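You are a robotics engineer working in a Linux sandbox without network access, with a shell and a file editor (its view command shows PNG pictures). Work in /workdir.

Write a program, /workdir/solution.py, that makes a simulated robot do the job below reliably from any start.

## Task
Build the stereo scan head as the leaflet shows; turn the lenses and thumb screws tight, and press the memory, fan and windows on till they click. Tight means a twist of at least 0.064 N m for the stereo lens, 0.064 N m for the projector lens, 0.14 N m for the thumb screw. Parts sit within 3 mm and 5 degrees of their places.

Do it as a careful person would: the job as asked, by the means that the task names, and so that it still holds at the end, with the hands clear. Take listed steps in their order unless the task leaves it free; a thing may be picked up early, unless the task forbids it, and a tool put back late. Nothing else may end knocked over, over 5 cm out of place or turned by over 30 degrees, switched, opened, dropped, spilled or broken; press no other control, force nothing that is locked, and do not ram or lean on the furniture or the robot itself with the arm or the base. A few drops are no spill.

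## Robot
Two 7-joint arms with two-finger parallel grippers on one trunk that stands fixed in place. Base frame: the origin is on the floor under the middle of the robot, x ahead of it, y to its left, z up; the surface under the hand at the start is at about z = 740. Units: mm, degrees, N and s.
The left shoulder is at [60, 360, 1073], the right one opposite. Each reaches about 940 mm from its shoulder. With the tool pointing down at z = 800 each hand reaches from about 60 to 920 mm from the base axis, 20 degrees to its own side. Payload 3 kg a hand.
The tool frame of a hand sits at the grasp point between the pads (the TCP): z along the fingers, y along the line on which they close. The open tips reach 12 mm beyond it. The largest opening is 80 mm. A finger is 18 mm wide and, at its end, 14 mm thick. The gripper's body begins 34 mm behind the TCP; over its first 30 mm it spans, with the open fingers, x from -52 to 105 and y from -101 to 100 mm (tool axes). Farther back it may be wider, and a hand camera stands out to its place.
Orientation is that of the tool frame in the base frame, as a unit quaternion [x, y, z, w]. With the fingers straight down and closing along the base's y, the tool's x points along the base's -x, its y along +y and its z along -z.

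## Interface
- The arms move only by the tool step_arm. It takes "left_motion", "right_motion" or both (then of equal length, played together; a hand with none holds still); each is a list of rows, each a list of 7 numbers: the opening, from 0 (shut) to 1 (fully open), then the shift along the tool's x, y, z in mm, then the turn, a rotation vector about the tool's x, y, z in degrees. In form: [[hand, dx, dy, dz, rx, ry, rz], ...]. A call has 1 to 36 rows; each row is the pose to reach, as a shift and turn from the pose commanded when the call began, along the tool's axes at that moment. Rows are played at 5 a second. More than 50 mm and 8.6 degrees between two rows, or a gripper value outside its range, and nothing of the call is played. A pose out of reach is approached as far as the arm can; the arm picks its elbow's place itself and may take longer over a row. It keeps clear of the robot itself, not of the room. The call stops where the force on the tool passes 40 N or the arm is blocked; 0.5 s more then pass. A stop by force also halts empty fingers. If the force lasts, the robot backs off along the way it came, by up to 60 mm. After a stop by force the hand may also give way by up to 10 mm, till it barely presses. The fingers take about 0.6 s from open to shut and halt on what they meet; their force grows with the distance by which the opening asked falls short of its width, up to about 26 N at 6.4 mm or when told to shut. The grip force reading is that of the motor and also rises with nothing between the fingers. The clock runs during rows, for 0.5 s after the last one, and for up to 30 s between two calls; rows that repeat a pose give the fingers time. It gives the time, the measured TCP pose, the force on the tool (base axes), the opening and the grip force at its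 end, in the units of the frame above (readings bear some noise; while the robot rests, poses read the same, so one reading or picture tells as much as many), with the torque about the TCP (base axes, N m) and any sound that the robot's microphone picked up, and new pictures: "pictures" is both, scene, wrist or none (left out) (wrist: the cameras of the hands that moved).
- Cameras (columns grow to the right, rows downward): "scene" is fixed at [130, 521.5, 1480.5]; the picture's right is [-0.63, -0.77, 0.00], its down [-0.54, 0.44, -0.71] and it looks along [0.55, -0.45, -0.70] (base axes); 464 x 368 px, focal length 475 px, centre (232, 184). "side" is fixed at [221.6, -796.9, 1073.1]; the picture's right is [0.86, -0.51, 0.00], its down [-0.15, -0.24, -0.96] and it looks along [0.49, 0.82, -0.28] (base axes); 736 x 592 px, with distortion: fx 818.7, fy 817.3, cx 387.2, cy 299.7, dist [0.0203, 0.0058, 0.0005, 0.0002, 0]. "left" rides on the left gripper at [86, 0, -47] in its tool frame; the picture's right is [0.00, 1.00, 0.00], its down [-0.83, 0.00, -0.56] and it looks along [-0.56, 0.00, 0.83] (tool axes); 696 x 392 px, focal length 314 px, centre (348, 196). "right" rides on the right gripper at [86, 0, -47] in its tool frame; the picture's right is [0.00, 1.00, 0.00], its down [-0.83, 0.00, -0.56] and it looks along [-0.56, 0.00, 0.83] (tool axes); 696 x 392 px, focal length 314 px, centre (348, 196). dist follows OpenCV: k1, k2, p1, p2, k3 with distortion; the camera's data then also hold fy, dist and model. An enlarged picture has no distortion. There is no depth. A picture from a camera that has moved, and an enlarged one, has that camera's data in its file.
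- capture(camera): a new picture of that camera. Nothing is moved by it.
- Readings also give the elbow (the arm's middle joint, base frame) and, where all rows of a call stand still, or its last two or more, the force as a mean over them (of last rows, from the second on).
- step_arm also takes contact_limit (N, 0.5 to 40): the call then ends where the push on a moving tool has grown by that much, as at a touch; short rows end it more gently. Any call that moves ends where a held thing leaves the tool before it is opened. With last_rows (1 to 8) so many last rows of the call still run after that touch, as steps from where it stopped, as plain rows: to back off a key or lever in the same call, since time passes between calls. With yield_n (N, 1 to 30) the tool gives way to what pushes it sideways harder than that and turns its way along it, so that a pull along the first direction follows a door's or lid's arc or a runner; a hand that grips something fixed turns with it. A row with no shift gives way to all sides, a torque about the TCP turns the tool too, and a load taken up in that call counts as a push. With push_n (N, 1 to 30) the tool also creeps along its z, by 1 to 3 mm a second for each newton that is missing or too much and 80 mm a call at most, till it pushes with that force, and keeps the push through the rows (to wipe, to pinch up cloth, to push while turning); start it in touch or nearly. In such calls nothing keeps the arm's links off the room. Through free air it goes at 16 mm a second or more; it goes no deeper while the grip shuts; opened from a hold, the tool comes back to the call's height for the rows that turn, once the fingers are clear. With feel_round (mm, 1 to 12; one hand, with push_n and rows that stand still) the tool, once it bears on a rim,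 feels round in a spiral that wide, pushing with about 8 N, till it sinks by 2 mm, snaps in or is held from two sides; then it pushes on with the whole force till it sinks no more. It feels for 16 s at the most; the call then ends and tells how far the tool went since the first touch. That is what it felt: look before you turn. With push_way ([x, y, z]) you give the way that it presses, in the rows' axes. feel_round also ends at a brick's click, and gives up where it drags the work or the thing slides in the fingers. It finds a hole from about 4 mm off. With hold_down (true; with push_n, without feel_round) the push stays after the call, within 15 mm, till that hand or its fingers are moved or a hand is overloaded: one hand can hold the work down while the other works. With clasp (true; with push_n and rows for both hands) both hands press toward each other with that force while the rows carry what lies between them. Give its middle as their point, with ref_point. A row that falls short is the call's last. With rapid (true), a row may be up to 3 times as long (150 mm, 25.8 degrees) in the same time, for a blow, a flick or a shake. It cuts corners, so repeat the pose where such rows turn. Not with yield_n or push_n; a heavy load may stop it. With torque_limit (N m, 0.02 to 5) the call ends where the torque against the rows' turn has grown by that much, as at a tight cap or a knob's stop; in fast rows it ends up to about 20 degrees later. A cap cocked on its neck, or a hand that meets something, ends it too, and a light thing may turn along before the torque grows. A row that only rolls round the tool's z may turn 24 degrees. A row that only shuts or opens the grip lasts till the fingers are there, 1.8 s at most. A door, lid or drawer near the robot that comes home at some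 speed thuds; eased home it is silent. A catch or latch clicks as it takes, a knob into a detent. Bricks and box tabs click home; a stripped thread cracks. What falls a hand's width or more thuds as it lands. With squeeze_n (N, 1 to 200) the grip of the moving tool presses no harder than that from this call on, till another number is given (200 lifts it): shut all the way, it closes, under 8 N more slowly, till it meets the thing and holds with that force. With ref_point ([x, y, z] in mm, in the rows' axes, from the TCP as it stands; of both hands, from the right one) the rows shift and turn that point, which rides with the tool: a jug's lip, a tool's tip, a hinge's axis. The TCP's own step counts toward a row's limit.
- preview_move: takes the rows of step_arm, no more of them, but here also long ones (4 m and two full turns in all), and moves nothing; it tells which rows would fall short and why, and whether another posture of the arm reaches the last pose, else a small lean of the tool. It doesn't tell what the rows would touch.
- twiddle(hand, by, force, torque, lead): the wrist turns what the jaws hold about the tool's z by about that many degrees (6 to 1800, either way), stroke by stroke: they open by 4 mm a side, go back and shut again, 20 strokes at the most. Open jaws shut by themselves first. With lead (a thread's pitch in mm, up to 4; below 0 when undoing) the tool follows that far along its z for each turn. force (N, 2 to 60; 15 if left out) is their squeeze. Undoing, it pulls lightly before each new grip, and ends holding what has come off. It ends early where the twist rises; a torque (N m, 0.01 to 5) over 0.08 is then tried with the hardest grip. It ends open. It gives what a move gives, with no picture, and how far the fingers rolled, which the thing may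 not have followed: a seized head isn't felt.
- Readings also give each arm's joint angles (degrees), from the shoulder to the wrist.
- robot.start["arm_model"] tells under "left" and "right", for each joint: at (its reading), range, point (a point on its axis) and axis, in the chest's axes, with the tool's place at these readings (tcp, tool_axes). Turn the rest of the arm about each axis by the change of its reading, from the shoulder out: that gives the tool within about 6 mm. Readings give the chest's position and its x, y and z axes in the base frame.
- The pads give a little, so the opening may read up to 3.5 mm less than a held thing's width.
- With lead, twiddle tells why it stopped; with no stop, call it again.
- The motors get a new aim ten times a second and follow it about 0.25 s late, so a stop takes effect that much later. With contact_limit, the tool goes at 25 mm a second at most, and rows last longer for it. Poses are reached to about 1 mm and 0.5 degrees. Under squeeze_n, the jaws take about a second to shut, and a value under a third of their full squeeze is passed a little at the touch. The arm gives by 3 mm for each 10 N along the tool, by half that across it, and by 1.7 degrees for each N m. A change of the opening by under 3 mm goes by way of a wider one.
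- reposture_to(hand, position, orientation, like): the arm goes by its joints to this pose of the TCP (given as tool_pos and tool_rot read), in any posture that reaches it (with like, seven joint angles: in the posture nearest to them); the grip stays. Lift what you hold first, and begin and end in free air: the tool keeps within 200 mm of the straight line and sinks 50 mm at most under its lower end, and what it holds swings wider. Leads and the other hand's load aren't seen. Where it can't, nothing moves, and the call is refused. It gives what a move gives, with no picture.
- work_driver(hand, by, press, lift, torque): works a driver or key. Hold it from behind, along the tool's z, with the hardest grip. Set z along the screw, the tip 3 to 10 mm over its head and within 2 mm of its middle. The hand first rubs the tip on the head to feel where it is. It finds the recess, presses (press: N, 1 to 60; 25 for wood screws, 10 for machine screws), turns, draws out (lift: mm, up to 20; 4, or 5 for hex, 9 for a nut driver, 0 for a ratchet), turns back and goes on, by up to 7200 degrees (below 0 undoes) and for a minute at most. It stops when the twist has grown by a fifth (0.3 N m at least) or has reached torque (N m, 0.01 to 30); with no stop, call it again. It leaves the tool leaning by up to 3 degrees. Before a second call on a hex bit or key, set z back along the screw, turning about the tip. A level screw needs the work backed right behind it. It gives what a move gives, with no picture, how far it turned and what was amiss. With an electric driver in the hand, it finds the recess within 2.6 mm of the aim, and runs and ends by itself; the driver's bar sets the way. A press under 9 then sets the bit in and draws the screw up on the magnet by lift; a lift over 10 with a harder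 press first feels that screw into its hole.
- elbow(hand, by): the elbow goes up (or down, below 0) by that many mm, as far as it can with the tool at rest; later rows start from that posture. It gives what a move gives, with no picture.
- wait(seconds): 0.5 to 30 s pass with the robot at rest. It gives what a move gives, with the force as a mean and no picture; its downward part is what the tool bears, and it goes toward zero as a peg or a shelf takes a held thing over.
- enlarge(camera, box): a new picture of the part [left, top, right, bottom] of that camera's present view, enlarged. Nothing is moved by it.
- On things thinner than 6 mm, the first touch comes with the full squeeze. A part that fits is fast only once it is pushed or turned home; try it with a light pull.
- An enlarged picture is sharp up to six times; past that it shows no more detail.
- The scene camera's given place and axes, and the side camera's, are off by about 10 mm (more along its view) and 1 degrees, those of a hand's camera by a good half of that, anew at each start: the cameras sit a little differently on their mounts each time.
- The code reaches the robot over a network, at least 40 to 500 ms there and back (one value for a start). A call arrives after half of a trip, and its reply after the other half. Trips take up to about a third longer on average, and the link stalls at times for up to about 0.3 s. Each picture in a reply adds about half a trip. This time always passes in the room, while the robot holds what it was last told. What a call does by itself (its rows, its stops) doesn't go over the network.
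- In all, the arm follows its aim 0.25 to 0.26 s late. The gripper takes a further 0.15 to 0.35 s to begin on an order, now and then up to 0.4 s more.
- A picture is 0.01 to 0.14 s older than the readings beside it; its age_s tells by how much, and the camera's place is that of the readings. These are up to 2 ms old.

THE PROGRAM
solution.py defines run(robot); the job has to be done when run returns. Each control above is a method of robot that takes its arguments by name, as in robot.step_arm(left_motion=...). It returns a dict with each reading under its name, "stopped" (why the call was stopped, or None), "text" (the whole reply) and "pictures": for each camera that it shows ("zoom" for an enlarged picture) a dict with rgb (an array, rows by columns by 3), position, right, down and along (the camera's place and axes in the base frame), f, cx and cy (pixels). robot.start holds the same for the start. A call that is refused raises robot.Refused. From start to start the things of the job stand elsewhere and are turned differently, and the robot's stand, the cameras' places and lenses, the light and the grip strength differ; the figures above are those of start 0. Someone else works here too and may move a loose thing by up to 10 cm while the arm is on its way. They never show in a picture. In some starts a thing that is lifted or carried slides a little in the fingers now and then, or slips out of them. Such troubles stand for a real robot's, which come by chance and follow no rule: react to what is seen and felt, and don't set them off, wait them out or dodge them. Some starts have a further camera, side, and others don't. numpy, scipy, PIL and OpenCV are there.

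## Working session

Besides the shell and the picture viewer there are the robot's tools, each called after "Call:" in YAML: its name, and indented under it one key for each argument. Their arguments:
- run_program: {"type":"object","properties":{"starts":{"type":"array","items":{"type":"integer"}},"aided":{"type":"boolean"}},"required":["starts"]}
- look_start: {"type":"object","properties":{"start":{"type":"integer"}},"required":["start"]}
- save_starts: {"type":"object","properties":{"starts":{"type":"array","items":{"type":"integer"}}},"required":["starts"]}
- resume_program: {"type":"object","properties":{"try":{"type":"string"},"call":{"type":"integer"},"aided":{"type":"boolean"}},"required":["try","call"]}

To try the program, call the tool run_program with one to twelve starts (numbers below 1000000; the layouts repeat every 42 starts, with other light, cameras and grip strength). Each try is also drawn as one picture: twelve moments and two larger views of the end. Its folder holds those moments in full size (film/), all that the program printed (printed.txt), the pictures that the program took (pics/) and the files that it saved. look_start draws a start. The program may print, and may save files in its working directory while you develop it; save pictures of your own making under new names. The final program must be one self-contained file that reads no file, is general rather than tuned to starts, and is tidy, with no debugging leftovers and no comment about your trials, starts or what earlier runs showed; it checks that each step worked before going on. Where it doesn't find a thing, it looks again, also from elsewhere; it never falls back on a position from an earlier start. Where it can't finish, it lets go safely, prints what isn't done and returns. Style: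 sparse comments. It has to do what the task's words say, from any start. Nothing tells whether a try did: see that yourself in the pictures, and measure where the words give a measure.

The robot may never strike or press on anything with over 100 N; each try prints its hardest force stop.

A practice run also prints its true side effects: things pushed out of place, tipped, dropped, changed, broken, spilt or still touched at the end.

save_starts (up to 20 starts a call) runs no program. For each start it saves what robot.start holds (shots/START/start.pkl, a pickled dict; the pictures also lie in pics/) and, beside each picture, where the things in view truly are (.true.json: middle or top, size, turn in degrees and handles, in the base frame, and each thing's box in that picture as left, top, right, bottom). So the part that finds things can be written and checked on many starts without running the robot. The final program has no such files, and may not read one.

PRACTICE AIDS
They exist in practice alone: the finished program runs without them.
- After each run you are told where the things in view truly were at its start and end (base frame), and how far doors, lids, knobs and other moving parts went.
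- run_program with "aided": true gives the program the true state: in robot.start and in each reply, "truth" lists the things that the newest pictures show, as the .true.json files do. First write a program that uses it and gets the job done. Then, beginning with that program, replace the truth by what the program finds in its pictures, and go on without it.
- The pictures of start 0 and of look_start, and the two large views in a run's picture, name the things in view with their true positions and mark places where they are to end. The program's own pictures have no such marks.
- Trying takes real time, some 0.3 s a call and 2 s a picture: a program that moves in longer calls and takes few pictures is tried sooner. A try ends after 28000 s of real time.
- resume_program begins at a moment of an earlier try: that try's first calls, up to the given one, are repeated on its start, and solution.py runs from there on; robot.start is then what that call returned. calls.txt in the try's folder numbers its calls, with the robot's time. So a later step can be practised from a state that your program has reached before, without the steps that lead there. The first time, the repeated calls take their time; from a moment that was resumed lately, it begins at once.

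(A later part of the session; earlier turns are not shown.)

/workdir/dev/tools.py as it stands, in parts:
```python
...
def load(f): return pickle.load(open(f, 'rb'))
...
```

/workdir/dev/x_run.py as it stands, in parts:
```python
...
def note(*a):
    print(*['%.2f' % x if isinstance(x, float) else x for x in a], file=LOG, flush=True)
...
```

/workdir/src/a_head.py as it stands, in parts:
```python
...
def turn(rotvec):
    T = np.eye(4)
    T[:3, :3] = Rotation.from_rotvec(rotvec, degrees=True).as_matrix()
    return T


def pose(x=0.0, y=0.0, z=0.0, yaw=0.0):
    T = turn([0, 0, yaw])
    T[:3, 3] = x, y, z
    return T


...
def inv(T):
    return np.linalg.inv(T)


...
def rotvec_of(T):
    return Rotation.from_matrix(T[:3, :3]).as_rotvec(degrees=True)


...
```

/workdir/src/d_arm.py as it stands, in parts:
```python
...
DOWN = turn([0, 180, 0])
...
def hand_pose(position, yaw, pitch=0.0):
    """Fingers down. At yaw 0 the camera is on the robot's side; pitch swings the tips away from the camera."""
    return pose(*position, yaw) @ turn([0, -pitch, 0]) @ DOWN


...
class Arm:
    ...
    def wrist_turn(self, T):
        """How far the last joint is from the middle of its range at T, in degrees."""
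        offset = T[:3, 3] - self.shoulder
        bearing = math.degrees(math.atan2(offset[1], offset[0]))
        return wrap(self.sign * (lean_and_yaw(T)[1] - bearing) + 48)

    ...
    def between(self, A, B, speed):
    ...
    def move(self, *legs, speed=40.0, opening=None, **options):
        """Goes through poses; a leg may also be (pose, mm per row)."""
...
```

```bash
cd /workdir; cat src/f_job.py
```

```text
# ---------------------------------------------------------------- the job

Step = collections.namedtuple('Step', 'name kind base u entry rest seat click twist')

# A part goes on its base at u along it. Its foot enters at the level `entry`, comes to `rest` under a light
# push and ends at `seat`, clicked home or turned tight.
STEPS = [Step(*s) for s in (
    ('board', BOARD, 'chassis', -62, 31, 25, 25, False, 0),
    ('heat sink', SINK, 'board', -13, 11, 3.1, 3.1, False, 0),
    ('memory', MEMORY, 'board', 22, 9.3, 6.8, 1.6, True, 0),
    ('fan', FAN, 'heat sink', 0, 20, 17, 16, True, 0),
    ('projector', PROJECTOR, 'chassis', 18, 23, 16, 16, False, 0),
    ('left camera', CAMERA, 'chassis', -125, 23, 16, 16, False, 0),
    ('right camera', CAMERA, 'chassis', 125, 23, 16, 16, False, 0),
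    ('slide', SLIDE, 'projector', 0, 30, 23.5, 23.5, False, 0),
    ('projector lens', BEAM_LENS, 'projector', 0, 39, 26.4, 24, False, 0.064),
    ('left lens', LENS, 'left camera', 0, 33, 30.2, 28, False, 0.064),
    ('right lens', LENS, 'right camera', 0, 33, 30.2, 28, False, 0.064),
    ('cartridge', CARTRIDGE, 'chassis', 89, 26, 16, 16, False, 0),
    ('texture camera', TEXTURE, 'chassis', 58, 23, 16, 16, False, 0),
    ('cover', COVER, 'chassis', 0, 28, 16, 16, False, 0),
    ('left screw', SCREW, 'cover', -170, 73, 67, 61, False, 0.14),
    ('right screw', SCREW, 'cover', 170, 73, 67, 61, False, 0.14),
    ('left red window', RED, 'cover', -125, 73, 69.3, 68, True, 0),
    ('white window', WHITE, 'cover', 18, 73, 69.3, 68, True, 0),
    ('green window', GREEN, 'cover', 58, 73, 69.3, 68, True, 0),
    ('right red window', RED, 'cover', 125, 73, 69.3, 68, True, 0))]

# Kind, how many, and the side on which they are laid out (0: either).
KIT = ((COVER, 1, 0), (FULL_RACK, 1, 1), (BOARD, 1, 1), (SINK, 1, 1), (FAN, 1, 1), (RED, 2, 1), (GREEN, 1, 1), (WHITE, 1, 1),
       (PROJECTOR, 1, -1), (CAMERA, 2, -1), (TEXTURE, 1, -1), (CARTRIDGE, 1, -1), (SLIDE, 1, -1), (LENS, 2, -1), (BEAM_LENS, 1, -1))

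# The left hand's place, yaw and pitch for the first pictures; the right hand mirrors them.
SURVEY = ((540, 270, 1000, 0, 0), (690, 350, 970, -90, 0), (690, 110, 915, -90, -10), (620, 70, 915, 0, 15),
          (690, 110, 915, 75, 0), (680, 150, 930, 75, -28), (740, 200, 940, 0, 0), (650, 110, 1000, 0, 25))

PAD_PLANE = turn([90, 0, 0])


class Bench:
    """Where things are, and moving the hands among them."""

    def __init__(self, robot):
        self.arms = [Arm(robot, 'left'), Arm(robot, 'right')]
        self.things, self.named, self.leaflet = [], {}, None

    def obstacles(self, *left_out):
        return Obstacles([t for t in self.things if t not in left_out], self.leaflet)

    def blockers(self, near, subjects):
        return [(t.T, t.kind.solids) for t in self.things if t not in subjects and distance(t.T, near) < t.kind.radius + 150]

    def loose(self, kind):
        return [t for t in self.things if t.kind is kind and t not in self.named.values()]

    def vacant(self, T):
        return 460 < T[0, 3] < 960 and not any(t.covers(T[:3, 3]) for t in self.things)

    def park(self, arm):
        home = hand_pose((480, 430 * arm.sign, 1030), 0)
        if np.linalg.norm(arm.aim[:3, 3] - home[:3, 3]) > 20:
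            arm.move(raised(arm.aim, max(0, 900 - arm.aim[2, 3])), home, speed=48)
        if arm.wound():
            arm.unwind()

    def make_way(self, arm):
        for other in self.arms:
            if other is not arm or arm.wound():
                self.park(other)

    def travel(self, arm, goal, opening=None):
        """Up, across and down, just high enough to clear everything, even if the load should sag."""
        points = hand_skin(max(arm.width, opening or 0))
        if arm.held:
            points = np.r_[points, apply(inv(arm.at) @ raised(arm.held.T, -20), arm.held.kind.skin)]
        obstacles = self.obstacles(arm.held)
        for attempt in range(2):
            lowest = max(arm.aim[2, 3], goal[2, 3])
            for level in np.arange(lowest, max(lowest, 960) + 1, 10):
                start, end = (raised(T, level - T[2, 3]) for T in (arm.aim, goal))
                if obstacles.clearance(np.array([apply(T, points) for T in arm.between(start, end, 10)])).min() > 14:
                    break
            if arm.move((start, 25), (end, 30 if arm.held else 40), (goal, 20), opening=opening):
                return
            if arm.reply['stopped']:
                break
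            self.park(arm)
        raise Trouble('the way is blocked')

    def look(self, arm, target=None, radius=0.0, subjects=()):
        view = arm.look(target, radius)
        view.blockers += self.blockers(arm.at, subjects)
        return view

    def look_at(self, arm, thing, margin=18):
        return self.look(arm, thing.middle, thing.kind.radius + margin, [thing])

    def vantage(self, arm, thing, wish):
        """The wished pose of the hand, or else one from which the neighbours hide less of the thing."""
        points, blockers, obstacles = apply(thing.T, thing.kind.skin), self.blockers(thing.T, [thing]), self.obstacles()
        above = [hand_pose(thing.middle + [0, 0, 110], yaw_of(wish @ DOWN) + yaw) @ pose(-x) for yaw in range(0, 360, 45) for x in (20, 50)]
        poses = [wish] + [H for H, cost in zip(above, stance_cost(arm, above, 80, obstacles)) if cost < 2]
        return max(poses, key=lambda H: min(0.75, unhidden(points, apply(H, CAMERA_AT), blockers).mean()))

    def survey(self):
        views = {}
        for arm in self.arms:
            self.park(arm)
        for arm in self.arms:
            s = arm.sign
            views[s] = []
            for x, y, z, yaw, pitch in SURVEY:
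                arm.move(hand_pose((x, y * s, z), yaw * s, pitch))
                views[s].append(arm.look())
            self.park(arm)
            found = find(CHASSIS, views[s][:1], TABLE) or find(CHASSIS, views[s], TABLE)
            if not found:
                raise Trouble('the chassis is nowhere to be seen')
            chassis = calibrate(views[s][:-1], found[0][1])
        self.named['chassis'] = Thing(CHASSIS, chassis)
        self.things.append(self.named['chassis'])
        self.leaflet = find_leaflet([views[1][-1], views[-1][-1]])
        for kind, count, side in KIT:
            seen = [views[side][i] for i in (0, 1, 6)] if side else views[-1][:-1]
            for score, T in find(kind, seen, TABLE, lambda T: self.vacant(T) and T[1, 3] * side >= 0)[:count]:
                if score > 0.38:
                    self.enter(kind, T)

    def enter(self, kind, T):
        if kind is FULL_RACK:
            self.things += [Thing(RACK, T), Thing(MEMORY, T @ pose(z=18))] + [Thing(SCREW, T @ pose(u, 0, 6.2)) for u in (-36, -76)]
        else:
            self.things.append(Thing(kind, T))

    def seek(self, kind, near):
        """Looks for a thing from above the place `near`, then from all round."""
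        x, y = near[:2, 3]
        poses = [hand_pose((min(x - 60, 740), y, 920), 0), hand_pose((min(x, 740), y + 60, 920), -90), hand_pose((min(x, 740), y - 60, 920), 90)]
        poses += [hand_pose((x, y * s, z), yaw * s, pitch) for s in (np.sign(y), -np.sign(y)) for x, y, z, yaw, pitch in SURVEY[:2] + SURVEY[6:7]]
        views = []
        for H in poses:
            arm = self.arms[int(H[1, 3] < 0)]
            if not arm.reaches(H):
                continue
            self.make_way(arm)
            self.travel(arm, H, opening=80)
            views.append(self.look(arm))
            for score, T in find(kind, views[-3:], TABLE, self.vacant, 90)[:1]:
                note('seek', kind.name, score, T[:3, 3], yaw_of(T))
                if score > 0.45:
                    return self.enter(kind, T)
        raise Trouble(f'the {kind.name} is nowhere to be seen')

    def relocate(self, arm):
        """Finds the chassis anew, and with it all that is on it."""
        chassis, body = self.named['chassis'], self.named.get('cover', self.named['chassis'])
        self.make_way(arm)
        views = []
        for u in (-90, 90):
            self.travel(arm, hand_pose(apply(chassis.T, [u, -30, 185]), yaw_of(chassis.T) + 90), opening=80)
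            views.append(arm.look())
        T, score = settle(body.kind, body.T, views, 6, 2)
        if score < 0.4:
            score, T = (find(body.kind, views, body.T[2, 3]) or [(0, None)])[0]
        if score < 0.35:
            raise Trouble('the chassis is nowhere to be seen')
        note('relocate', score, (inv(body.T) @ T)[:2, 3], yaw_of(inv(body.T) @ T))
        shift = T @ inv(body.T)
        for thing in self.named.values():
            thing.T = shift @ thing.T


class Job(Bench):
    def choose(self, thing, start, goal, pitches=PITCHES):
        obstacles = self.obstacles(thing)
        return cheapest(plan(arm, thing.kind, start, goal, obstacles, pitches) for arm in self.arms)

    def free_spot(self, thing):
        others = np.concatenate([apply(t.T, t.kind.skin) for t in self.things if t is not thing])[:, :2]
        spots = patch(np.arange(520, 640, 10), np.arange(-150, 151, 15), [TABLE])
        room = np.linalg.norm(spots[:, None, :2] - others, axis=-1).min(1)
        return pose(*spots[(np.minimum(room, 125) - 0.05 * np.abs(spots[:, 1])).argmax()])

    def draw_near(self, cover, goal):
        """A plan that sets the cover down within upright reach."""
        obstacles, middle = self.obstacles(cover), grasp_pose(COVER, 0, 55, 0)
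        way = cheapest(plan_stretch(arm, cover.T, obstacles) for arm in self.arms)
        spots = [pose(-dx, dy) @ cover.T for dx in range(0, 121, 10) for dy in range(-160, 161, 20)]
        spots.sort(key=lambda T: 0.05 * distance(T, cover.T) - min(15, max(a.spare_reach(T @ middle) for a in self.arms)))
        for T in spots if way.arm else ():
            if (way.arm.reaches(T @ way.grasp, 12) and obstacles.clearance(apply(raised(T, 18), COVER.skin)) > 17
                    and stance_cost(way.arm, [T @ way.grasp], 76, obstacles) < 5 and self.choose(cover, T, goal).cost < 6):
                return way._replace(goal=T)
        return NO_PLAN

    def route(self, thing, goal):
        """The next move: a thing and its plan. That is the thing to its goal, else to a place on the table from which
        it is easier, else a neighbour out of the way."""
        direct = self.choose(thing, thing.T, goal)
        if thing.kind in (MEMORY, SCREW) or direct.arm and tilt_of(direct.grasp) > 179:
            return thing, direct
        if thing.kind is COVER:
            return thing, direct if direct.cost < 3 else cheapest([self.draw_near(thing, goal), direct._replace(cost=direct.cost + 20)])
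        best, total = direct, direct.cost - 2.5
        for yaw in {yaw_of(goal), yaw_of(thing.T)} if thing.kind.period else (0,):
            spot = self.free_spot(thing) @ pose(yaw=yaw)
            onward = self.choose(thing, spot, goal).cost
            first = self.choose(thing, thing.T, spot) if onward < total else NO_PLAN
            if first.arm and onward + first.cost / 4 < total:
                best, total = first, onward + first.cost / 4
        if best.arm:
            return thing, best
        near = [t for t in self.things if t.kind.grip and t.kind not in (MEMORY, SCREW, COVER) and t is not thing and t not in self.named.values()]
        for other in sorted(near, key=lambda t: distance(t.T, thing.T))[:3]:
            way = self.choose(other, other.T, self.free_spot(other) @ pose(yaw=yaw_of(other.T)))
            if way.arm and distance(other.T, thing.T) < 130:
                return other, way
        return thing, NO_PLAN

    def approach(self, thing, way):
        """Goes over the thing and looks. Tells whether it lies as the plan took it to."""
        arm, kind, before = way.arm, thing.kind, thing.T
        self.make_way(arm)
        over, opening = raised(thing.T @ way.grasp, 45), min(80, way.width + 2 * way.margin)
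        stands = [self.vantage(arm, thing, over)]
        if kind is MEMORY:
            stands.insert(0, raised(over, 15) @ pose(y=50 * np.sign(over[:2, 1] @ (arm.shoulder - thing.middle)[:2])))
        views = []
        for H in stands:
            self.travel(arm, H, opening)
            views.append(self.look_at(arm, thing))
        T, score = settle(kind, thing.T, views, *((10, 3) if kind is COVER else (5, 8)))
        if score < 0.45:
            raise Lost(f'the {kind.name} is not where it was')
        thing.T = along_stripes(T, views[-1]) if kind is SLIDE else T
        if distance(before, thing.T) > 3 or abs(wrap(yaw_of(thing.T) - yaw_of(before))) > 5:
            return False
        if H is not over:
            self.travel(arm, over)
        return True

    def close_on(self, thing, way):
        arm, kind, goal = way.arm, thing.kind, thing.T @ way.grasp
        if not arm.move((raised(goal, 22), 10), (goal, 5), contact_limit=8):
            raise Lost(f'the fingers met something at the {kind.name}')
        arm.home_in(goal, 0.5)
        arm.grip(0)
        if not max(way.width - 4, 0.4 * way.width) < arm.width < way.width + 3:
            raise Lost(f'the {kind.name} is not gripped')
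        dx, _, dz = (inv(goal) @ arm.at)[:3, 3]
        arm.take(thing, inv(way.grasp @ pose(dx, 0, dz)))

    def pick(self, thing, way):
        arm, model = way.arm, thing.kind.model
        self.close_on(thing, way)
        view = self.look_at(arm, thing, 30)
        T = fit(model, thing.T, [view], np.array([2, 2, 0.3, 0.02, 0.02, 0.05]), arm.at @ pose(z=5) @ PAD_PLANE)
        arm.seen = inv(arm.at) @ T
        note('   in hand', support(model, T, [view])[0])
        arm.move((raised(arm.aim, 25), 6))

    def check_hold(self, arm):
        """Looks whether the held thing has slid down in the fingers, and allows for it. Tells by how much."""
        thing = arm.held
        view, model, T = self.look_at(arm, thing, 30), thing.kind.model, arm.at @ arm.seen
        drop = max(np.arange(0, 24, 0.7), key=lambda d: support(model, raised(T, -d), [view])[0] - 0.08 * (d > 1.5))
        now = fit(model, raised(T, -drop), [view], np.array([0.05, 0.05, 3, 1e-4, 1e-4, 1e-4]), reaches=(1.0, 0.7))
        drop, score = T[2, 3] - now[2, 3], support(model, now, [view])[0]
        note('   SLID' if drop > 0.9 else '   sag', drop, score)
        if drop > 0.9:
            arm.slid(drop)
        return drop if score > 0.45 else np.inf

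    def put_down(self, arm, goal):
        thing = arm.held
        self.travel(arm, raised(goal, 30) @ inv(arm.hold))
        self.check_hold(arm)
        arm.move((raised(goal, 4) @ inv(arm.hold), 5), contact_limit=4)
        arm.press(3, 8)
        arm.press(1, 4)
        arm.let_go(5)
        thing.T = upright(thing.T, TABLE)
        arm.move((raised(arm.aim, 35), 10))

    def sight(self, arm, step, spin):
        """From over the place, with the part in hand: the place at its base's foot, as the picture shows it."""
        thing, base = arm.held, self.named[step.base]
        offset = pose(step.u, 0, 0, spin)
        hover = raised(base.T @ offset, 110 if thing.kind is COVER else step.entry + 35)
        self.travel(arm, hover @ inv(arm.hold))
        if self.check_hold(arm) > 6 and thing.kind not in (MEMORY, SCREW):
            raise Regrip(f'the {step.name} has slid in the fingers')
        if thing.kind is COVER:
            return base.T @ offset
        view = self.look(arm, apply(base.T @ offset, [0, 0, step.entry]), thing.kind.radius + 30, [base])
        model = base.kind.model
        T = fit(model, search(model, base.T, [view], 3), [view], FLAT * [1, 1, 1, 1, 1, 1e-4 if base.kind.radius > 100 else 1])
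        if support(model, T, [view])[0] < 0.35:
            self.astray = True
            raise Regrip(f'the {base.kind.name} is not where it was')
        return T @ offset

    def lower_in(self, arm, step, place, spiral):
        """Lets the held part down into its place, feeling for it if need be. Tells whether it went in."""
        def is_in():
            x, y, z = (inv(place) @ arm.held.T)[:3, 3]
            note('   level', np.array([x, y, z - step.rest]), rotvec_of(inv(place) @ arm.held.T))
            return z < step.rest + 1.1 and math.hypot(x, y) < 3.5
        above = raised(place, step.entry + 3) @ inv(arm.hold)
        if arm.move((above, 8), contact_limit=6):
            arm.home_in(above)
        arm.clicked = False
        arm.press(4, int(step.entry - step.rest) + 9, yield_n=1.5)
        if is_in() or self.check_hold(arm) > 0.9 and is_in():
            return True
        arm.press(7, 6, yield_n=1.5)
        if is_in():
            return True
        arm.press(6, 4, feel_round=spiral)
        return is_in() or self.check_hold(arm) > 0.9 and is_in()

    def click(self, arm, step, place):
        for force in (8, 14, 20, 26):
            if not arm.clicked:
                arm.press(force, 6)
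                note('   pressed', (inv(place) @ arm.held.T)[:3, 3] - [0, 0, step.seat])
        if not arm.clicked:
            raise Trouble(f'the {step.name} does not click')

    def tighten(self, arm, step, place):
        thing = arm.held
        if tilt_of(arm.at) < 178:
            arm.let_go()
            thing.T = raised(place, step.rest)
            arm.move((raised(arm.aim, 20), 8))
            way = self.choose(thing, thing.T, thing.T, [0])
            self.approach(thing, way)
            self.close_on(thing, way)
            arm = way.arm
        for _ in range(5):
            arm.twiddle(by=1800, force=15, torque=1.6 * step.twist, lead=0.8)
            if arm.reply['stopped']:
                return arm
        raise Trouble(f'the {step.name} does not get tight')

    def insert(self, arm, step, spin):
        thing = arm.held
        for spiral in (2, 3, 4):
            place = self.sight(arm, step, spin)
            if self.lower_in(arm, step, place, spiral):
                break
            arm.move((raised(arm.aim, 12), 4))
        else:
            raise Regrip(f'the {step.name} does not go in')
        if step.click:
            self.click(arm, step, place)
        arm.press(1, 5)
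        if step.twist:
            arm = self.tighten(arm, step, place)
        else:
            arm.let_go()
        thing.T = upright(thing.T, place[2, 3] + step.seat)
        arm.move((raised(arm.aim, 20), 8), (raised(arm.aim, 45), 15))
        view = self.look_at(arm, thing)
        thing.T = fit(thing.kind.model, thing.T, [view])
        note('   left', (inv(place) @ thing.T)[:2, 3], yaw_of(inv(place) @ thing.T), support(thing.kind.model, thing.T, [view])[0])

    def fit_part(self, step):
        last, self.astray = self.named[step.base].T, step.kind is COVER
        for attempt in range(12):
            if self.astray:
                self.relocate(self.arms[1])
                self.astray = False
            goal = self.named[step.base].T @ pose(step.u, 0, step.rest)
            if not self.loose(step.kind):
                self.seek(step.kind, last)
            if step.kind is SCREW:
                thing = min(self.loose(SCREW), key=lambda t: self.choose(t, t.T, goal).cost)
            else:
                thing = min(self.loose(step.kind), key=lambda t: distance(t.T, goal))
            thing, way = self.route(thing, goal)
            if not way.arm:
                raise Trouble(f'there is no way to grip the {step.name}')
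            final = thing.kind is step.kind and distance(way.goal, goal) < 1
            note(step.name, '/', thing.kind.name, 'final' if final else 'relay', way.arm.side, way.cost, way.grasp[:3, 3], lean_and_yaw(way.grasp), way.margin)
            try:
                if not self.approach(thing, way):
                    continue
                start = thing.T
                self.pick(thing, way)
                if not final:
                    self.put_down(way.arm, way.goal)
                    continue
                try:
                    self.insert(way.arm, step, yaw_of(inv(goal) @ way.goal))
                    self.named[step.name] = thing
                    return
                except Regrip as reason:
                    note('REGRIP', reason)
                    self.put_down(way.arm, start)
            except Lost as reason:
                note('LOST', reason)
                self.things.remove(thing)
                last = thing.T
                way.arm.let_go(7)
                way.arm.move((raised(way.arm.aim, 40), 10))
                self.seek(thing.kind, last)
        raise Trouble(f'the {step.name} is not done')
```

```bash
cd /workdir; cat dev/x_run.py dev/build.py dev/offline.py dev/show.sh dev/events.sh dev/mont.py; ls runs/025_start2 | head -30; ls shots | head -30; df -h /workdir | tail -1
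```

```text
import pickle, base64, time, traceback, zlib
np.set_printoptions(precision=2, suppress=True, linewidth=200)
LOG = open('log.txt', 'w')
def note(*a):
    print(*['%.2f' % x if isinstance(x, float) else x for x in a], file=LOG, flush=True)
class Spy:
    def __init__(self, robot, n=0):
        self._r, self.start, self.n = robot, robot.start, n
        self.Refused = robot.Refused
    def __getattr__(self, name):
        f = getattr(self._r, name)
        def call(**k):
            r = f(**k); self.n += 1
            side = k.get('hand') or k.get('camera') or ('left' if 'left_motion' in k else 'right')
            opts = {a: b for a, b in k.items() if 'motion' not in a and a not in ('hand', 'camera', 'push_way', 'box')}
            rows = k.get(side + '_motion')
            words = [l for l in r['text'].split('\n') if l and not any(l.startswith(p) for p in ('left joints', 'right joints', 'clock', 'left_', 'right_', 'chest', 'truth'))] if name not in ('enlarge', 'capture') else []
            if side + '_tool_pos' in r and name not in ('enlarge', 'capture'):
                note('   #%d %s %s %s %s t=%.0f j=%s p=%s F=%s w=%.1f %s' % (self.n, name, side[0], len(rows) if rows else '', opts or '', r['clock'], ','.join('%.0f' % j for j in r[side + '_joint angles']), np.array(r[side + '_tool_pos']),
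                     np.array(r[side + '_wrist_force']), r[side + '_width'], ' | '.join(words)[:700]))
            return r
        return call
_init = View.__init__
VIEWS = []
def _keep(self, picture, mount, blockers=()):
    _init(self, picture, mount, blockers); self.picture = picture; self.no = SPY.n; VIEWS.extend([] if WATCH else [self])
View.__init__ = _keep
_fit = fit
def fit(model, T, views, *a, **k):
    out = _fit(model, T, views, *a, **k)
    if WATCH:
        v = views[-1]
        name = [n for n, x in globals().items() if isinstance(x, Kind) and x.model is model]
        d = inv(T) @ out
        note('      fit #%d' % v.no, name, 'moved', d[:3, 3], rotvec_of(d), 'support %.2f %.2f' % support(model, out, views))
        if not hasattr(v, 'drawn'): v.drawn = v.picture['rgb'][:, :, ::-1].copy()
        for p in Edges(model, out, v).uv:
            cv2.circle(v.drawn, tuple(int(x) for x in np.round(p * 16)), 14, (255, 0, 255), -1, cv2.LINE_AA, 4)
        cv2.imwrite('v%03d.jpg' % v.no, v.drawn)
        v.fits = getattr(v, 'fits', []) + [(name, T, out)]
        pickle.dump((v.picture, v.mount, v.blockers, v.fits), open('v%03d.pkl' % v.no, 'wb'))
    return out
WATCH = False
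KINDS = {n: x for n, x in list(globals().items()) if isinstance(x, Kind)}
def save(job, label):
    name = lambda k: [n for n, x in KINDS.items() if x is k][0]
    S = dict(n=SPY.n, things=[(name(t.kind), {k: v for k, v in vars(t).items() if k != 'kind'}) for t in job.things], named={k: job.things.index(t) for k, t in job.named.items()},
             arms=[{k: v for k, v in vars(a).items() if k not in ('robot', 'reply', 'held')} for a in job.arms], other={k: v for k, v in vars(job).items() if k not in ('robot', 'arms', 'things', 'named')})
    pickle.dump(S, open('ck_%03d.pkl' % SPY.n, 'wb'))
    note('== checkpoint', label, 'call', SPY.n)
def restore(job, S):
    for n, d in S['things']:
        t = Thing(KINDS[n], d['T']); vars(t).update(d); job.things.append(t)
    job.named = {k: job.things[i] for k, i in S['named'].items()}
    for a, d in zip(job.arms, S['arms']): vars(a).update(d)
    vars(job).update(S['other']); SPY.n = S['n']
def run(robot):
    global SPY, WATCH
    SPY = Spy(robot)
    job = Job(SPY)
    try:
        if STATE: restore(job, pickle.loads(zlib.decompress(base64.b64decode(STATE))))
        else:
            job.survey()
            for t in job.things: note(t.kind.name, t.T[:3, 3], yaw_of(t.T))
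            note('leaflet', job.leaflet[:3, 3], yaw_of(job.leaflet))
            save(job, 'survey')
            pickle.dump([(v.picture, v.mount, v.blockers) for v in VIEWS], open('survey.pkl', 'wb'))
        WATCH = True
        if 'experiment' in globals(): return experiment(job)
        for step in STEPS[:LAST]:
            if step.name not in job.named:
                job.fit_part(step); save(job, step.name)
        for arm in job.arms: job.park(arm)
    except Exception as e:
        note(traceback.format_exc()); print(len(job.named), repr(e)[:150])
import glob, sys, base64, zlib
src = ''.join(open(f).read() for f in sorted(glob.glob('/workdir/src/*.py')))
state, last, extras = None, 99, []
for a in sys.argv[1:]:
    if a.endswith('.pkl'): state = base64.b64encode(zlib.compress(open(a, 'rb').read())).decode()
    elif a.isdigit(): last = int(a)
    else: extras.append(a)
if extras: src += '\nSTATE = %r\nLAST = %d\n' % (state, last)
for extra in extras:
    src += '\n\n' + open(extra).read()
open('/workdir/solution.py', 'w').write(src.rstrip() + '\n')
compile(src, 's', 'exec')
import glob, json, pickle, types, sys
exec(''.join(open(f).read() for f in sorted(glob.glob('/workdir/src/*.py'))))
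np.set_printoptions(precision=2, suppress=True, linewidth=200)
note = print
KINDS = {n: x for n, x in list(globals().items()) if isinstance(x, Kind)}
def load_job(path, start=0):
    S = pickle.load(open(path, 'rb'))
    job = Job(types.SimpleNamespace(start=pickle.load(open('/workdir/shots/%d/start.pkl' % start, 'rb'))))
    for n, d in S['things']:
        t = Thing(KINDS[n], d['T']); vars(t).update(d); job.things.append(t)
    job.named = {k: job.things[i] for k, i in S['named'].items()}
    for a, d in zip(job.arms, S['arms']): vars(a).update(d)
    vars(job).update(S['other'])
    return job
def load_view(path):
    picture, mount, blockers, fits = pickle.load(open(path, 'rb'))
    v = View(picture, mount, blockers); v.fits = fits
    return v
def draw(v, items, scale=1):
    im = cv2.resize(v.rgb.astype(np.uint8)[:, :, ::-1], None, fx=scale, fy=scale, interpolation=cv2.INTER_CUBIC)
    for model, T in items:
        for p in Edges(model, T, v).uv:
            cv2.circle(im, tuple(int(x) for x in np.round(((p + 0.5) * scale - 0.5) * 16)), 14, (255, 0, 255), -1, cv2.LINE_AA, 4)
    return im
sys.path.insert(0, '/workdir/dev')
from mont import mont
#!/bin/bash
# show.sh TRY [width]
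cd /workdir/runs/$1; grep -v "step_arm [lr] [0-9]*  t=.*w=[0-9.]* $" log.txt | grep -v "fit #\|contact_limit': 8.*w=[0-9.]* $\|'push_n': 1}.*w=[0-9.]* $\|^eased" | cut -c1-${2:-330} | sed 's/ j=[-0-9,]*//; s/^ *//; s/step_arm //; s/  */ /g'
#!/bin/bash
for d in /workdir/runs/$1_start*; do echo "--- ${d##*/}"; awk '/ final | relay /{split($0,a," / "); n=a[1]} /^   #/{c=$1} /SLID/{printf "%s%s slid %s (%s); ", n, c, $2, $3} /LOST|REGRIP|^seek|Trouble:|Error/{printf "[%s%s %s] ", n, c, $0} /feel_round/{printf "%s%s feel; ", n, c} /heard: [^s]/{match($0,/heard: [a-z, ]*/); printf "%s%s %s; ", n, c, substr($0,RSTART,RLENGTH)} /the force on the tool changed|blocked/{printf "%s%s touch; ", n, c} END{print ""}' $d/log.txt | sed 's/  */ /g'; done
import sys, cv2, numpy as np
def mont(files, cols=2, flip=False, scale=1.0, out='/tmp/m.png', label=True):
    ims=[]
    for f in files:
        a=cv2.imread(f) if isinstance(f,str) else f
        if flip: a=a[::-1,::-1].copy()
        if scale!=1: a=cv2.resize(a,None,fx=scale,fy=scale,interpolation=cv2.INTER_CUBIC if scale>1 else cv2.INTER_AREA)
        if label and isinstance(f,str): cv2.putText(a,f.split('/')[-1][:-4],(4,14),0,0.5,(0,0,255),1)
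        ims.append(a)
    h=max(a.shape[0] for a in ims); w=max(a.shape[1] for a in ims)
    rows=(len(ims)+cols-1)//cols
    W=np.zeros((rows*h,cols*w,3),np.uint8)
    for i,a in enumerate(ims): W[(i//cols)*h:(i//cols)*h+a.shape[0],(i%cols)*w:(i%cols)*w+a.shape[1]]=a
    cv2.imwrite(out,W)
if __name__=='__main__':
    import argparse
    ap=argparse.ArgumentParser(); ap.add_argument('files',nargs='+'); ap.add_argument('-c',type=int,default=2); ap.add_argument('-f',action='store_true'); ap.add_argument('-s',type=float,default=1); ap.add_argument('-o',default='/tmp/m.png')
    a=ap.parse_args(); mont(a.files,a.c,a.f,a.s,a.o)
calls.txt
ck_036.pkl
ck_052.pkl
ck_075.pkl
ck_096.pkl
ck_124.pkl
ck_152.pkl
ck_176.pkl
ck_199.pkl
ck_224.pkl
film
film.png
log.txt
pics
printed.txt
solution.py
survey.pkl
v038.jpg
v038.pkl
v041.jpg
v041.pkl
v044.jpg
v044.pkl
v045.jpg
v045.pkl
v052.jpg
v052.pkl
v055.jpg
v055.pkl
v059.jpg
0
1
10
11
12
13
14
15
16
17
18
19
2
3
4
5
6
7
8
9
/dev/vda        252G  4.0G   78G   5% /
```

View /workdir/start0/pics/000_scene.png

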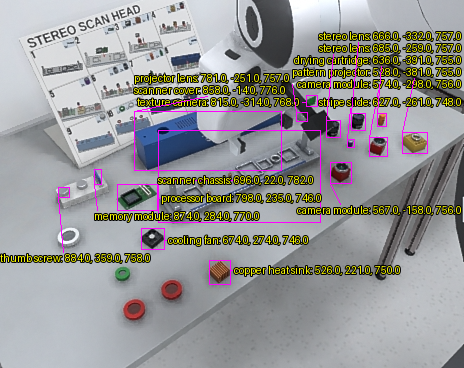

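```bash
cd /workdir; cp -r src /tmp/src_v3; ls runs/025_start0/ck_* | head -3; python3 - <<'E'
import pickle
s=pickle.load(open('shots/0/start.pkl','rb'))
print(s.keys())
m=s['arm_model']
for side in ('left','right'):
    print(side, {k:(v if k!='joints' else None) for k,v in m[side].items()} if isinstance(m[side],dict) else m[side])
    for j in m[side].get('joints',[]): print(j)
E
cat > dev/e_hand.py <<'E'
def experiment(job):
    R = SPY._r
    def preview(arm, goal):
        path = arm.between(arm.aim, goal, 40)
        path = [path[i] for i in np.unique(np.linspace(0, len(path) - 1, 12).astype(int))]
        rows = [[1.0] + [float(x) for x in (*D[:3, 3], *rotvec_of(D))] for D in (inv(arm.aim) @ T for T in path)]
        return R.preview_move(**{arm.side + '_motion': rows})
    def V(arm, lean, yaw, back=0, at=(560, 0, 930), gap=0):
        H = pose(*at) @ turn([0, -back, 0]) @ turn([-arm.sign * lean, 0, 0]) @ pose(yaw=yaw) @ DOWN
        return H @ pose(z=-gap)
    for arm in job.arms:
        arm.move(hand_pose((540, 200 * arm.sign, 960), 0))
    first = True
    for arm in job.arms:
        for back in (0, 30):
          for lean in (50, 70, 90):
            out = []
            for yaw in range(-180, 180, 45):
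                H = V(arm, lean, yaw, back)
                r = preview(arm, H)
                if first: note(r.keys(), r['text']); first = False
                out.append('%d(%.0f):%s' % (yaw, arm.wrist_turn(H), r['text'][:60].replace('\n', ' ')))
            note(arm.side, 'back', back, 'lean', lean, '\n   '.join(out))
    L, Rr = job.arms
    for lean, ya, yb in ((50, -90, 90), (55, -90, 0), (90, 0, 90)):
        L.move(V(L, lean, ya, gap=60), opening=30); Rr.move(V(Rr, lean, yb, gap=80), opening=30)
        L.move(V(L, lean, ya, gap=22), speed=10, contact_limit=8); Rr.move(V(Rr, lean, yb, gap=22), speed=10, contact_limit=8)
        note('err', (inv(V(L, lean, ya, gap=22)) @ L.at)[:3, 3], (inv(V(Rr, lean, yb, gap=22)) @ Rr.at)[:3, 3])
        for c in ('side', 'scene', 'left', 'right'):
            try: R.capture(camera=c)
            except Exception as e: note(e)
        L.move(V(L, lean, ya, gap=150)); Rr.move(V(Rr, lean, yb, gap=150))
E
python3 dev/build.py dev/x_run.py dev/e_hand.py runs/025_start0/ck_036.pkl
```

```text
runs/025_start0/ck_036.pkl
runs/025_start0/ck_056.pkl
runs/025_start0/ck_078.pkl
dict_keys(['stopped', 'text', 'clock', 'left_tool_pos', 'left_tool_rot', 'left_wrist_force', 'left_wrist_torque', 'left_width', 'left_gripper_force', 'left_joint angles', 'left_elbow', 'right_tool_pos', 'right_tool_rot', 'right_wrist_force', 'right_wrist_torque', 'right_width', 'right_gripper_force', 'right_joint angles', 'right_elbow', 'chest position', 'chest axes', 'pictures', 'arm_model'])
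left {'at': [18.38, -11.34, 5.81, 132.08, 1.33, 59.21, 23.38], 'range': [[-164.0, 164.0], [-99.0, 99.0], [-164.0, 164.0], [6.0, 174.0], [-164.0, 164.0], [-33.0, 179.0], [-209.0, 119.0]], 'point': [[60.0, 360.0, 0.0], [60.0, 360.0, 0.0], [1.0, 379.6, 309.8], [74.7, 346.3, 326.0], [415.5, 196.8, 200.3], [415.5, 196.8, 200.3], [496.3, 161.8, 93.3]], 'axis': [[0.0, 0.0, -1.0], [0.3153, 0.949, 0.0], [0.1867, -0.062, -0.9805], [0.4079, 0.9128, 0.0199], [-0.7885, 0.3412, 0.5118], [0.3971, 0.9178, -0.0001], [-0.0001, 0.0001, 1.0]], 'slides': [False, False, False, False, False, False, False], 'tcp': [496.3, 161.8, -6.7], 'tool_axes': [[-1.0, 0.0004, -0.0001], [0.0004, 1.0, -0.0001], [0.0001, -0.0001, -1.0]]}
right {'at': [9.47, 3.49, 5.16, 119.67, -0.38, 56.86, 14.84], 'range': [[-164.0, 164.0], [-99.0, 99.0], [-164.0, 164.0], [6.0, 174.0], [-164.0, 164.0], [-33.0, 179.0], [-209.0, 119.0]], 'point': [[60.0, -360.0, 0.0], [60.0, -360.0, 0.0], [79.0, -356.8, 315.4], [158.7, -336.0, 310.4], [513.2, -242.8, 169.5], [513.2, -242.8, 169.5], [598.3, -220.3, 62.5]], 'axis': [[0.0, 0.0, 1.0], [-0.1645, 0.9864, 0.0], [0.0601, 0.01, 0.9981], [-0.2523, 0.9676, 0.0055], [0.8094, 0.2142, -0.5468], [-0.2558, 0.9667, 0.0], [-0.0001, 0.0, -1.0]], 'slides': [False, False, False, False, False, False, False], 'tcp': [598.3, -220.3, -37.5], 'tool_axes': [[-1.0, 0.0004, 0.0001], [0.0004, 1.0, 0.0], [-0.0001, 0.0, -1.0]]}
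```

Call:
resume_program:
  try: "025_start0"
  call: 36

```text
start 0: the program ran to its end; ended at 159 s after 128 calls; force stops 0; side effects: none; picture: runs/026_start0/film.png
truly, at the start (base frame, mm): scanner chassis middle [696.0, 22.0, 782.0], turned -97.0 degrees; processor board middle [798.0, 235.0, 746.0], turned -90.0 degrees; copper heat sink middle [526.0, 221.0, 750.0], turned -88.0 degrees; camera module middle [567.0, -158.0, 756.0], turned -91.0 degrees; camera module middle [574.0, -298.0, 756.0], turned -72.0 degrees; pattern projector middle [528.0, -381.0, 755.0], turned -105.0 degrees; stripe slide middle [627.0, -261.0, 748.0], turned -71.0 degrees; texture camera middle [815.0, -314.0, 768.0], turned -99.0 degrees; drying cartridge middle [636.0, -391.0, 755.0], turned -91.0 degrees; scanner cover middle [858.0, -14.0, 776.0], turned -99.0 degrees; cooling fan middle [674.0, 274.0, 746.0], turned -79.0 degrees; memory module middle [874.0, 284.0, 770.0], turned -98.0 degrees; stereo lens middle [685.0, -259.0, 757.0], turned -107.0 degrees; stereo lens middle [666.0, -332.0, 757.0], turned -110.0 degrees; projector lens middle [781.0, -251.0, 757.0], turned -111.0 degrees; thumb screw middle [884.0, 359.0, 758.0], turned -98.0 degrees
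truly, at the end (base frame, mm): scanner chassis middle [696.0, 22.0, 782.0], turned -97.0 degrees; processor board middle [798.0, 235.0, 746.0], turned -90.0 degrees; copper heat sink middle [526.0, 221.0, 750.0], turned -88.0 degrees; camera module middle [567.0, -158.0, 756.0], turned -91.0 degrees; camera module middle [574.0, -298.0, 756.0], turned -72.0 degrees; pattern projector middle [528.0, -381.0, 755.0], turned -105.0 degrees; stripe slide middle [627.0, -261.0, 748.0], turned -71.0 degrees; texture camera middle [815.0, -314.0, 768.0], turned -99.0 degrees; drying cartridge middle [636.0, -391.0, 755.0], turned -91.0 degrees; scanner cover middle [858.0, -14.0, 776.0], turned -99.0 degrees; cooling fan middle [674.0, 274.0, 746.0], turned -79.0 degrees; stereo lens middle [685.0, -259.0, 757.0], turned -107.0 degrees; stereo lens middle [666.0, -332.0, 757.0], turned -110.0 degrees; projector lens middle [781.0, -251.0, 757.0], turned -111.0 degrees; thumb screw middle [884.0, 359.0, 758.0], turned -98.0 degrees; thumb screw middle [878.0, 320.0, 758.0], turned -98.0 degrees
```

```bash
cd /workdir; cut -c1-260 runs/026_start0/log.txt | head -150; ls runs/026_start0/pics
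```

```text
   #37 step_arm l 9  t=71 j=42,2,-24,134,1,44,18 p=[539.7 198.9 957.4] F=[ 0.1 -0.2 -0.2] w=80.0 
   #38 step_arm r 9  t=73 j=34,1,-15,135,0,44,18 p=[ 535.7 -199.1  960.2] F=[-1.   0.5  0.3] w=79.8 
dict_keys(['stopped', 'text', 'left hand would fall short', 'pictures']) left hand would fall short: row 12 (row 12: joint 7 at its end (1 is at the shoulder); short by 3.0 mm and 34.0 degrees; another posture of the arm reaches the last pose)
left back 0 lean 50 -180(-96):left hand would fall short: row 12 (row 12: joint 7 at its e
   -135(-51):every row is in reach
   -90(-6):every row is in reach
   -45(39):every row is in reach
   0(84):every row is in reach
   45(129):every row is in reach
   90(174):every row is in reach
   135(-141):left hand would fall short: row 10, 11, 12 (row 10: joint 7 
left back 0 lean 70 -180(-96):left hand would fall short: row 12 (row 12: joint 7 at its e
   -135(-51):every row is in reach
   -90(-6):every row is in reach
   -45(39):every row is in reach
   0(84):every row is in reach
   45(129):every row is in reach
   90(174):every row is in reach
   135(-141):left hand would fall short: row 10, 11 (row 10: joint 7 at i
left back 0 lean 90 -180(-96):every row is in reach
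   -135(-51):every row is in reach
   -90(-6):every row is in reach
   -45(39):every row is in reach
   0(84):every row is in reach
   45(129):every row is in reach
   90(174):every row is in reach
   135(-141):left hand would fall short: row 10 (row 10: joint 7 at its e
left back 30 lean 50 -180(-110):every row is in reach
   -135(-65):every row is in reach
   -90(-20):every row is in reach
   -45(25):every row is in reach
   0(70):every row is in reach
   45(115):every row is in reach
   90(160):every row is in reach
   135(-155):every row is in reach
left back 30 lean 70 -180(-117):every row is in reach
   -135(-72):every row is in reach
   -90(-27):every row is in reach
   -45(18):every row is in reach
   0(63):every row is in reach
   45(108):every row is in reach
   90(153):every row is in reach
   135(-162):every row is in reach
left back 30 lean 90 -180(-126):every row is in reach
   -135(-81):every row is in reach
   -90(-36):every row is in reach
   -45(9):every row is in reach
   0(54):every row is in reach
   45(99):every row is in reach
   90(144):every row is in reach
   135(-171):left hand would fall short: row 9 (row 9: joint 7 at its end
right back 0 lean 50 -180(-96):right hand would fall short: row 12 (row 12: joint 7 at its 
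   -135(-141):right hand would fall short: row 10, 11, 12 (row 10: joint 7
   -90(174):every row is in reach
   -45(129):every row is in reach
   0(84):every row is in reach
   45(39):every row is in reach
   90(-6):every row is in reach
   135(-51):every row is in reach
right back 0 lean 70 -180(-96):right hand would fall short: row 12 (row 12: joint 7 at its 
   -135(-141):right hand would fall short: row 10, 11 (row 10: joint 7 at 
   -90(174):every row is in reach
   -45(129):every row is in reach
   0(84):every row is in reach
   45(39):every row is in reach
   90(-6):every row is in reach
   135(-51):every row is in reach
right back 0 lean 90 -180(-96):every row is in reach
   -135(-141):right hand would fall short: row 10 (row 10: joint 7 at its 
   -90(174):every row is in reach
   -45(129):every row is in reach
   0(84):every row is in reach
   45(39):every row is in reach
   90(-6):every row is in reach
   135(-51):every row is in reach
right back 30 lean 50 -180(-110):every row is in reach
   -135(-155):every row is in reach
   -90(160):every row is in reach
   -45(115):every row is in reach
   0(70):every row is in reach
   45(25):every row is in reach
   90(-20):every row is in reach
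   135(-65):every row is in reach
right back 30 lean 70 -180(-117):every row is in reach
   -135(-162):every row is in reach
   -90(153):every row is in reach
   -45(108):every row is in reach
   0(63):every row is in reach
   45(18):every row is in reach
   90(-27):every row is in reach
   135(-72):every row is in reach
right back 30 lean 90 -180(-126):every row is in reach
   -135(-171):right hand would fall short: row 9 (row 9: joint 7 at its en
   -90(144):every row is in reach
   -45(99):every row is in reach
   0(54):every row is in reach
   45(9):every row is in reach
   90(-36):every row is in reach
   135(-81):every row is in reach
   #39 step_arm l 20  t=104 j=37,12,-14,126,76,49,-123 p=[560.6  46.3 967.3] F=[ 0.5  0.6 -0.3] w=30.0 
   #40 step_arm r 20  t=109 j=26,10,-5,127,72,49,-121 p=[560.6 -61.  981.4] F=[-0.3  0.3 -0.2] w=30.2 
   #41 step_arm l 6 {'contact_limit': 8} t=112 j=38,16,-12,123,80,47,-125 p=[560.4  16.5 945. ] F=[0.6 0.5 0.4] w=30.0 
   #42 step_arm r 8 {'contact_limit': 8} t=115 j=32,16,-5,123,78,46,-124 p=[560.3 -18.2 944.2] F=[-0.1  0.1  0. ] w=30.2 
err [-0.88  0.4  -0.28] [ 0.82 -0.3  -1.07]
   #43 step_arm l 6  t=119 j=32,2,-17,130,66,55,-119 p=[ 557.5  115.2 1025.1] F=[ 0.3 -1.1 -0.4] w=30.0 
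   #44 step_arm r 6  t=121 j=26,3,-11,129,65,55,-118 p=[ 560.8 -115.8 1025.8] F=[0.2 0.1 0.5] w=30.2 
   #45 step_arm l 5  t=123 j=34,13,-12,126,81,53,-128 p=[559.6  48.6 964.9] F=[ 0.3 -0.4 -0.5] w=30.0 
   #46 step_arm r 14  t=126 j=27,11,-8,127,78,54,-37 p=[561.2 -64.9 975.9] F=[-0.4  0.  -0.7] w=30.2 
   #47 step_arm l 6 {'contact_limit': 8} t=129 j=35,17,-10,124,84,51,-130 p=[560.1  18.5 943.5] F=[ 0.1  0.1 -1. ] w=30.0 
   #48 step_arm r 8 {'contact_limit': 8} t=133 j=30,17,-5,124,83,50,-39 p=[559.3 -19.4 944.2] F=[ 1.1 -0.6  0.1] w=30.2 
err [-0.45  0.1  -0.9 ] [ 0.7   0.5  -2.04]
   #49 step_arm l 6  t=136 j=28,4,-16,130,71,59,-125 p=[ 559.7  124.2 1015. ] F=[ 1.7  0.2 -0.4] w=30.0 
   #50 step_arm r 6  t=138 j=23,4,-10,130,71,59,-34 p=[ 559.  -123.5 1016.2] F=[ 0.5 -0.4 -1.1] w=30.2 
   #51 step_arm l 18  t=142 j=22,28,-12,125,103,89,-62 p=[559.5  61.  930.1] F=[ 0.7  0.8 -0.7] w=30.0 
   #52 step_arm r 18  t=147 j=17,28,-9,126,100,89,-153 p=[560.7 -80.3 929.4] F=[-0.2  0.7  2.2] w=30.2 
   #53 step_arm l 6 {'contact_limit': 8} t=150 j=25,29,-9,123,106,86,-62 p=[560.3  22.2 930.1] F=[0.4 0.  0.7] w=30.0 
   #54 step_arm r 8 {'contact_limit': 8} t=153 j=20,29,-5,123,106,84,-153 p=[560.  -23.2 930.3] F=[0.  1.  0.1] w=30.2 
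err [-0.3 -0.1 -0.2] [-0.3  0.  -1.2]
   #55 step_arm l 6  t=157 j=17,28,-17,127,95,96,-63 p=[559.1 147.8 930.3] F=[-0.6  0.  -0.7] w=30.0 
   #56 step_arm r 6  t=159 j=13,28,-13,127,94,95,-154 p=[ 561.  -150.3  928.4] F=[-0.9 -0.4 -0.8] w=30.2 
158_side.json
158_side.png
159_scene.json
159_scene.png
160_left.json
160_left.png
161_right.json
161_right.png
170_side.json
170_side.png
171_scene.json
171_scene.png
172_left.json
172_left.png
173_right.json
173_right.png
182_side.json
182_side.png
183_scene.json
183_scene.png
184_left.json
184_left.png
185_right.json
185_right.png
```

```bash
cd /workdir; P=runs/026_start0/pics; python3 dev/mont.py $P/158_side.png $P/170_side.png $P/160_left.png $P/172_left.png $P/182_side.png $P/184_left.png -c 2 -s 0.75
```

```text
(no output)
```

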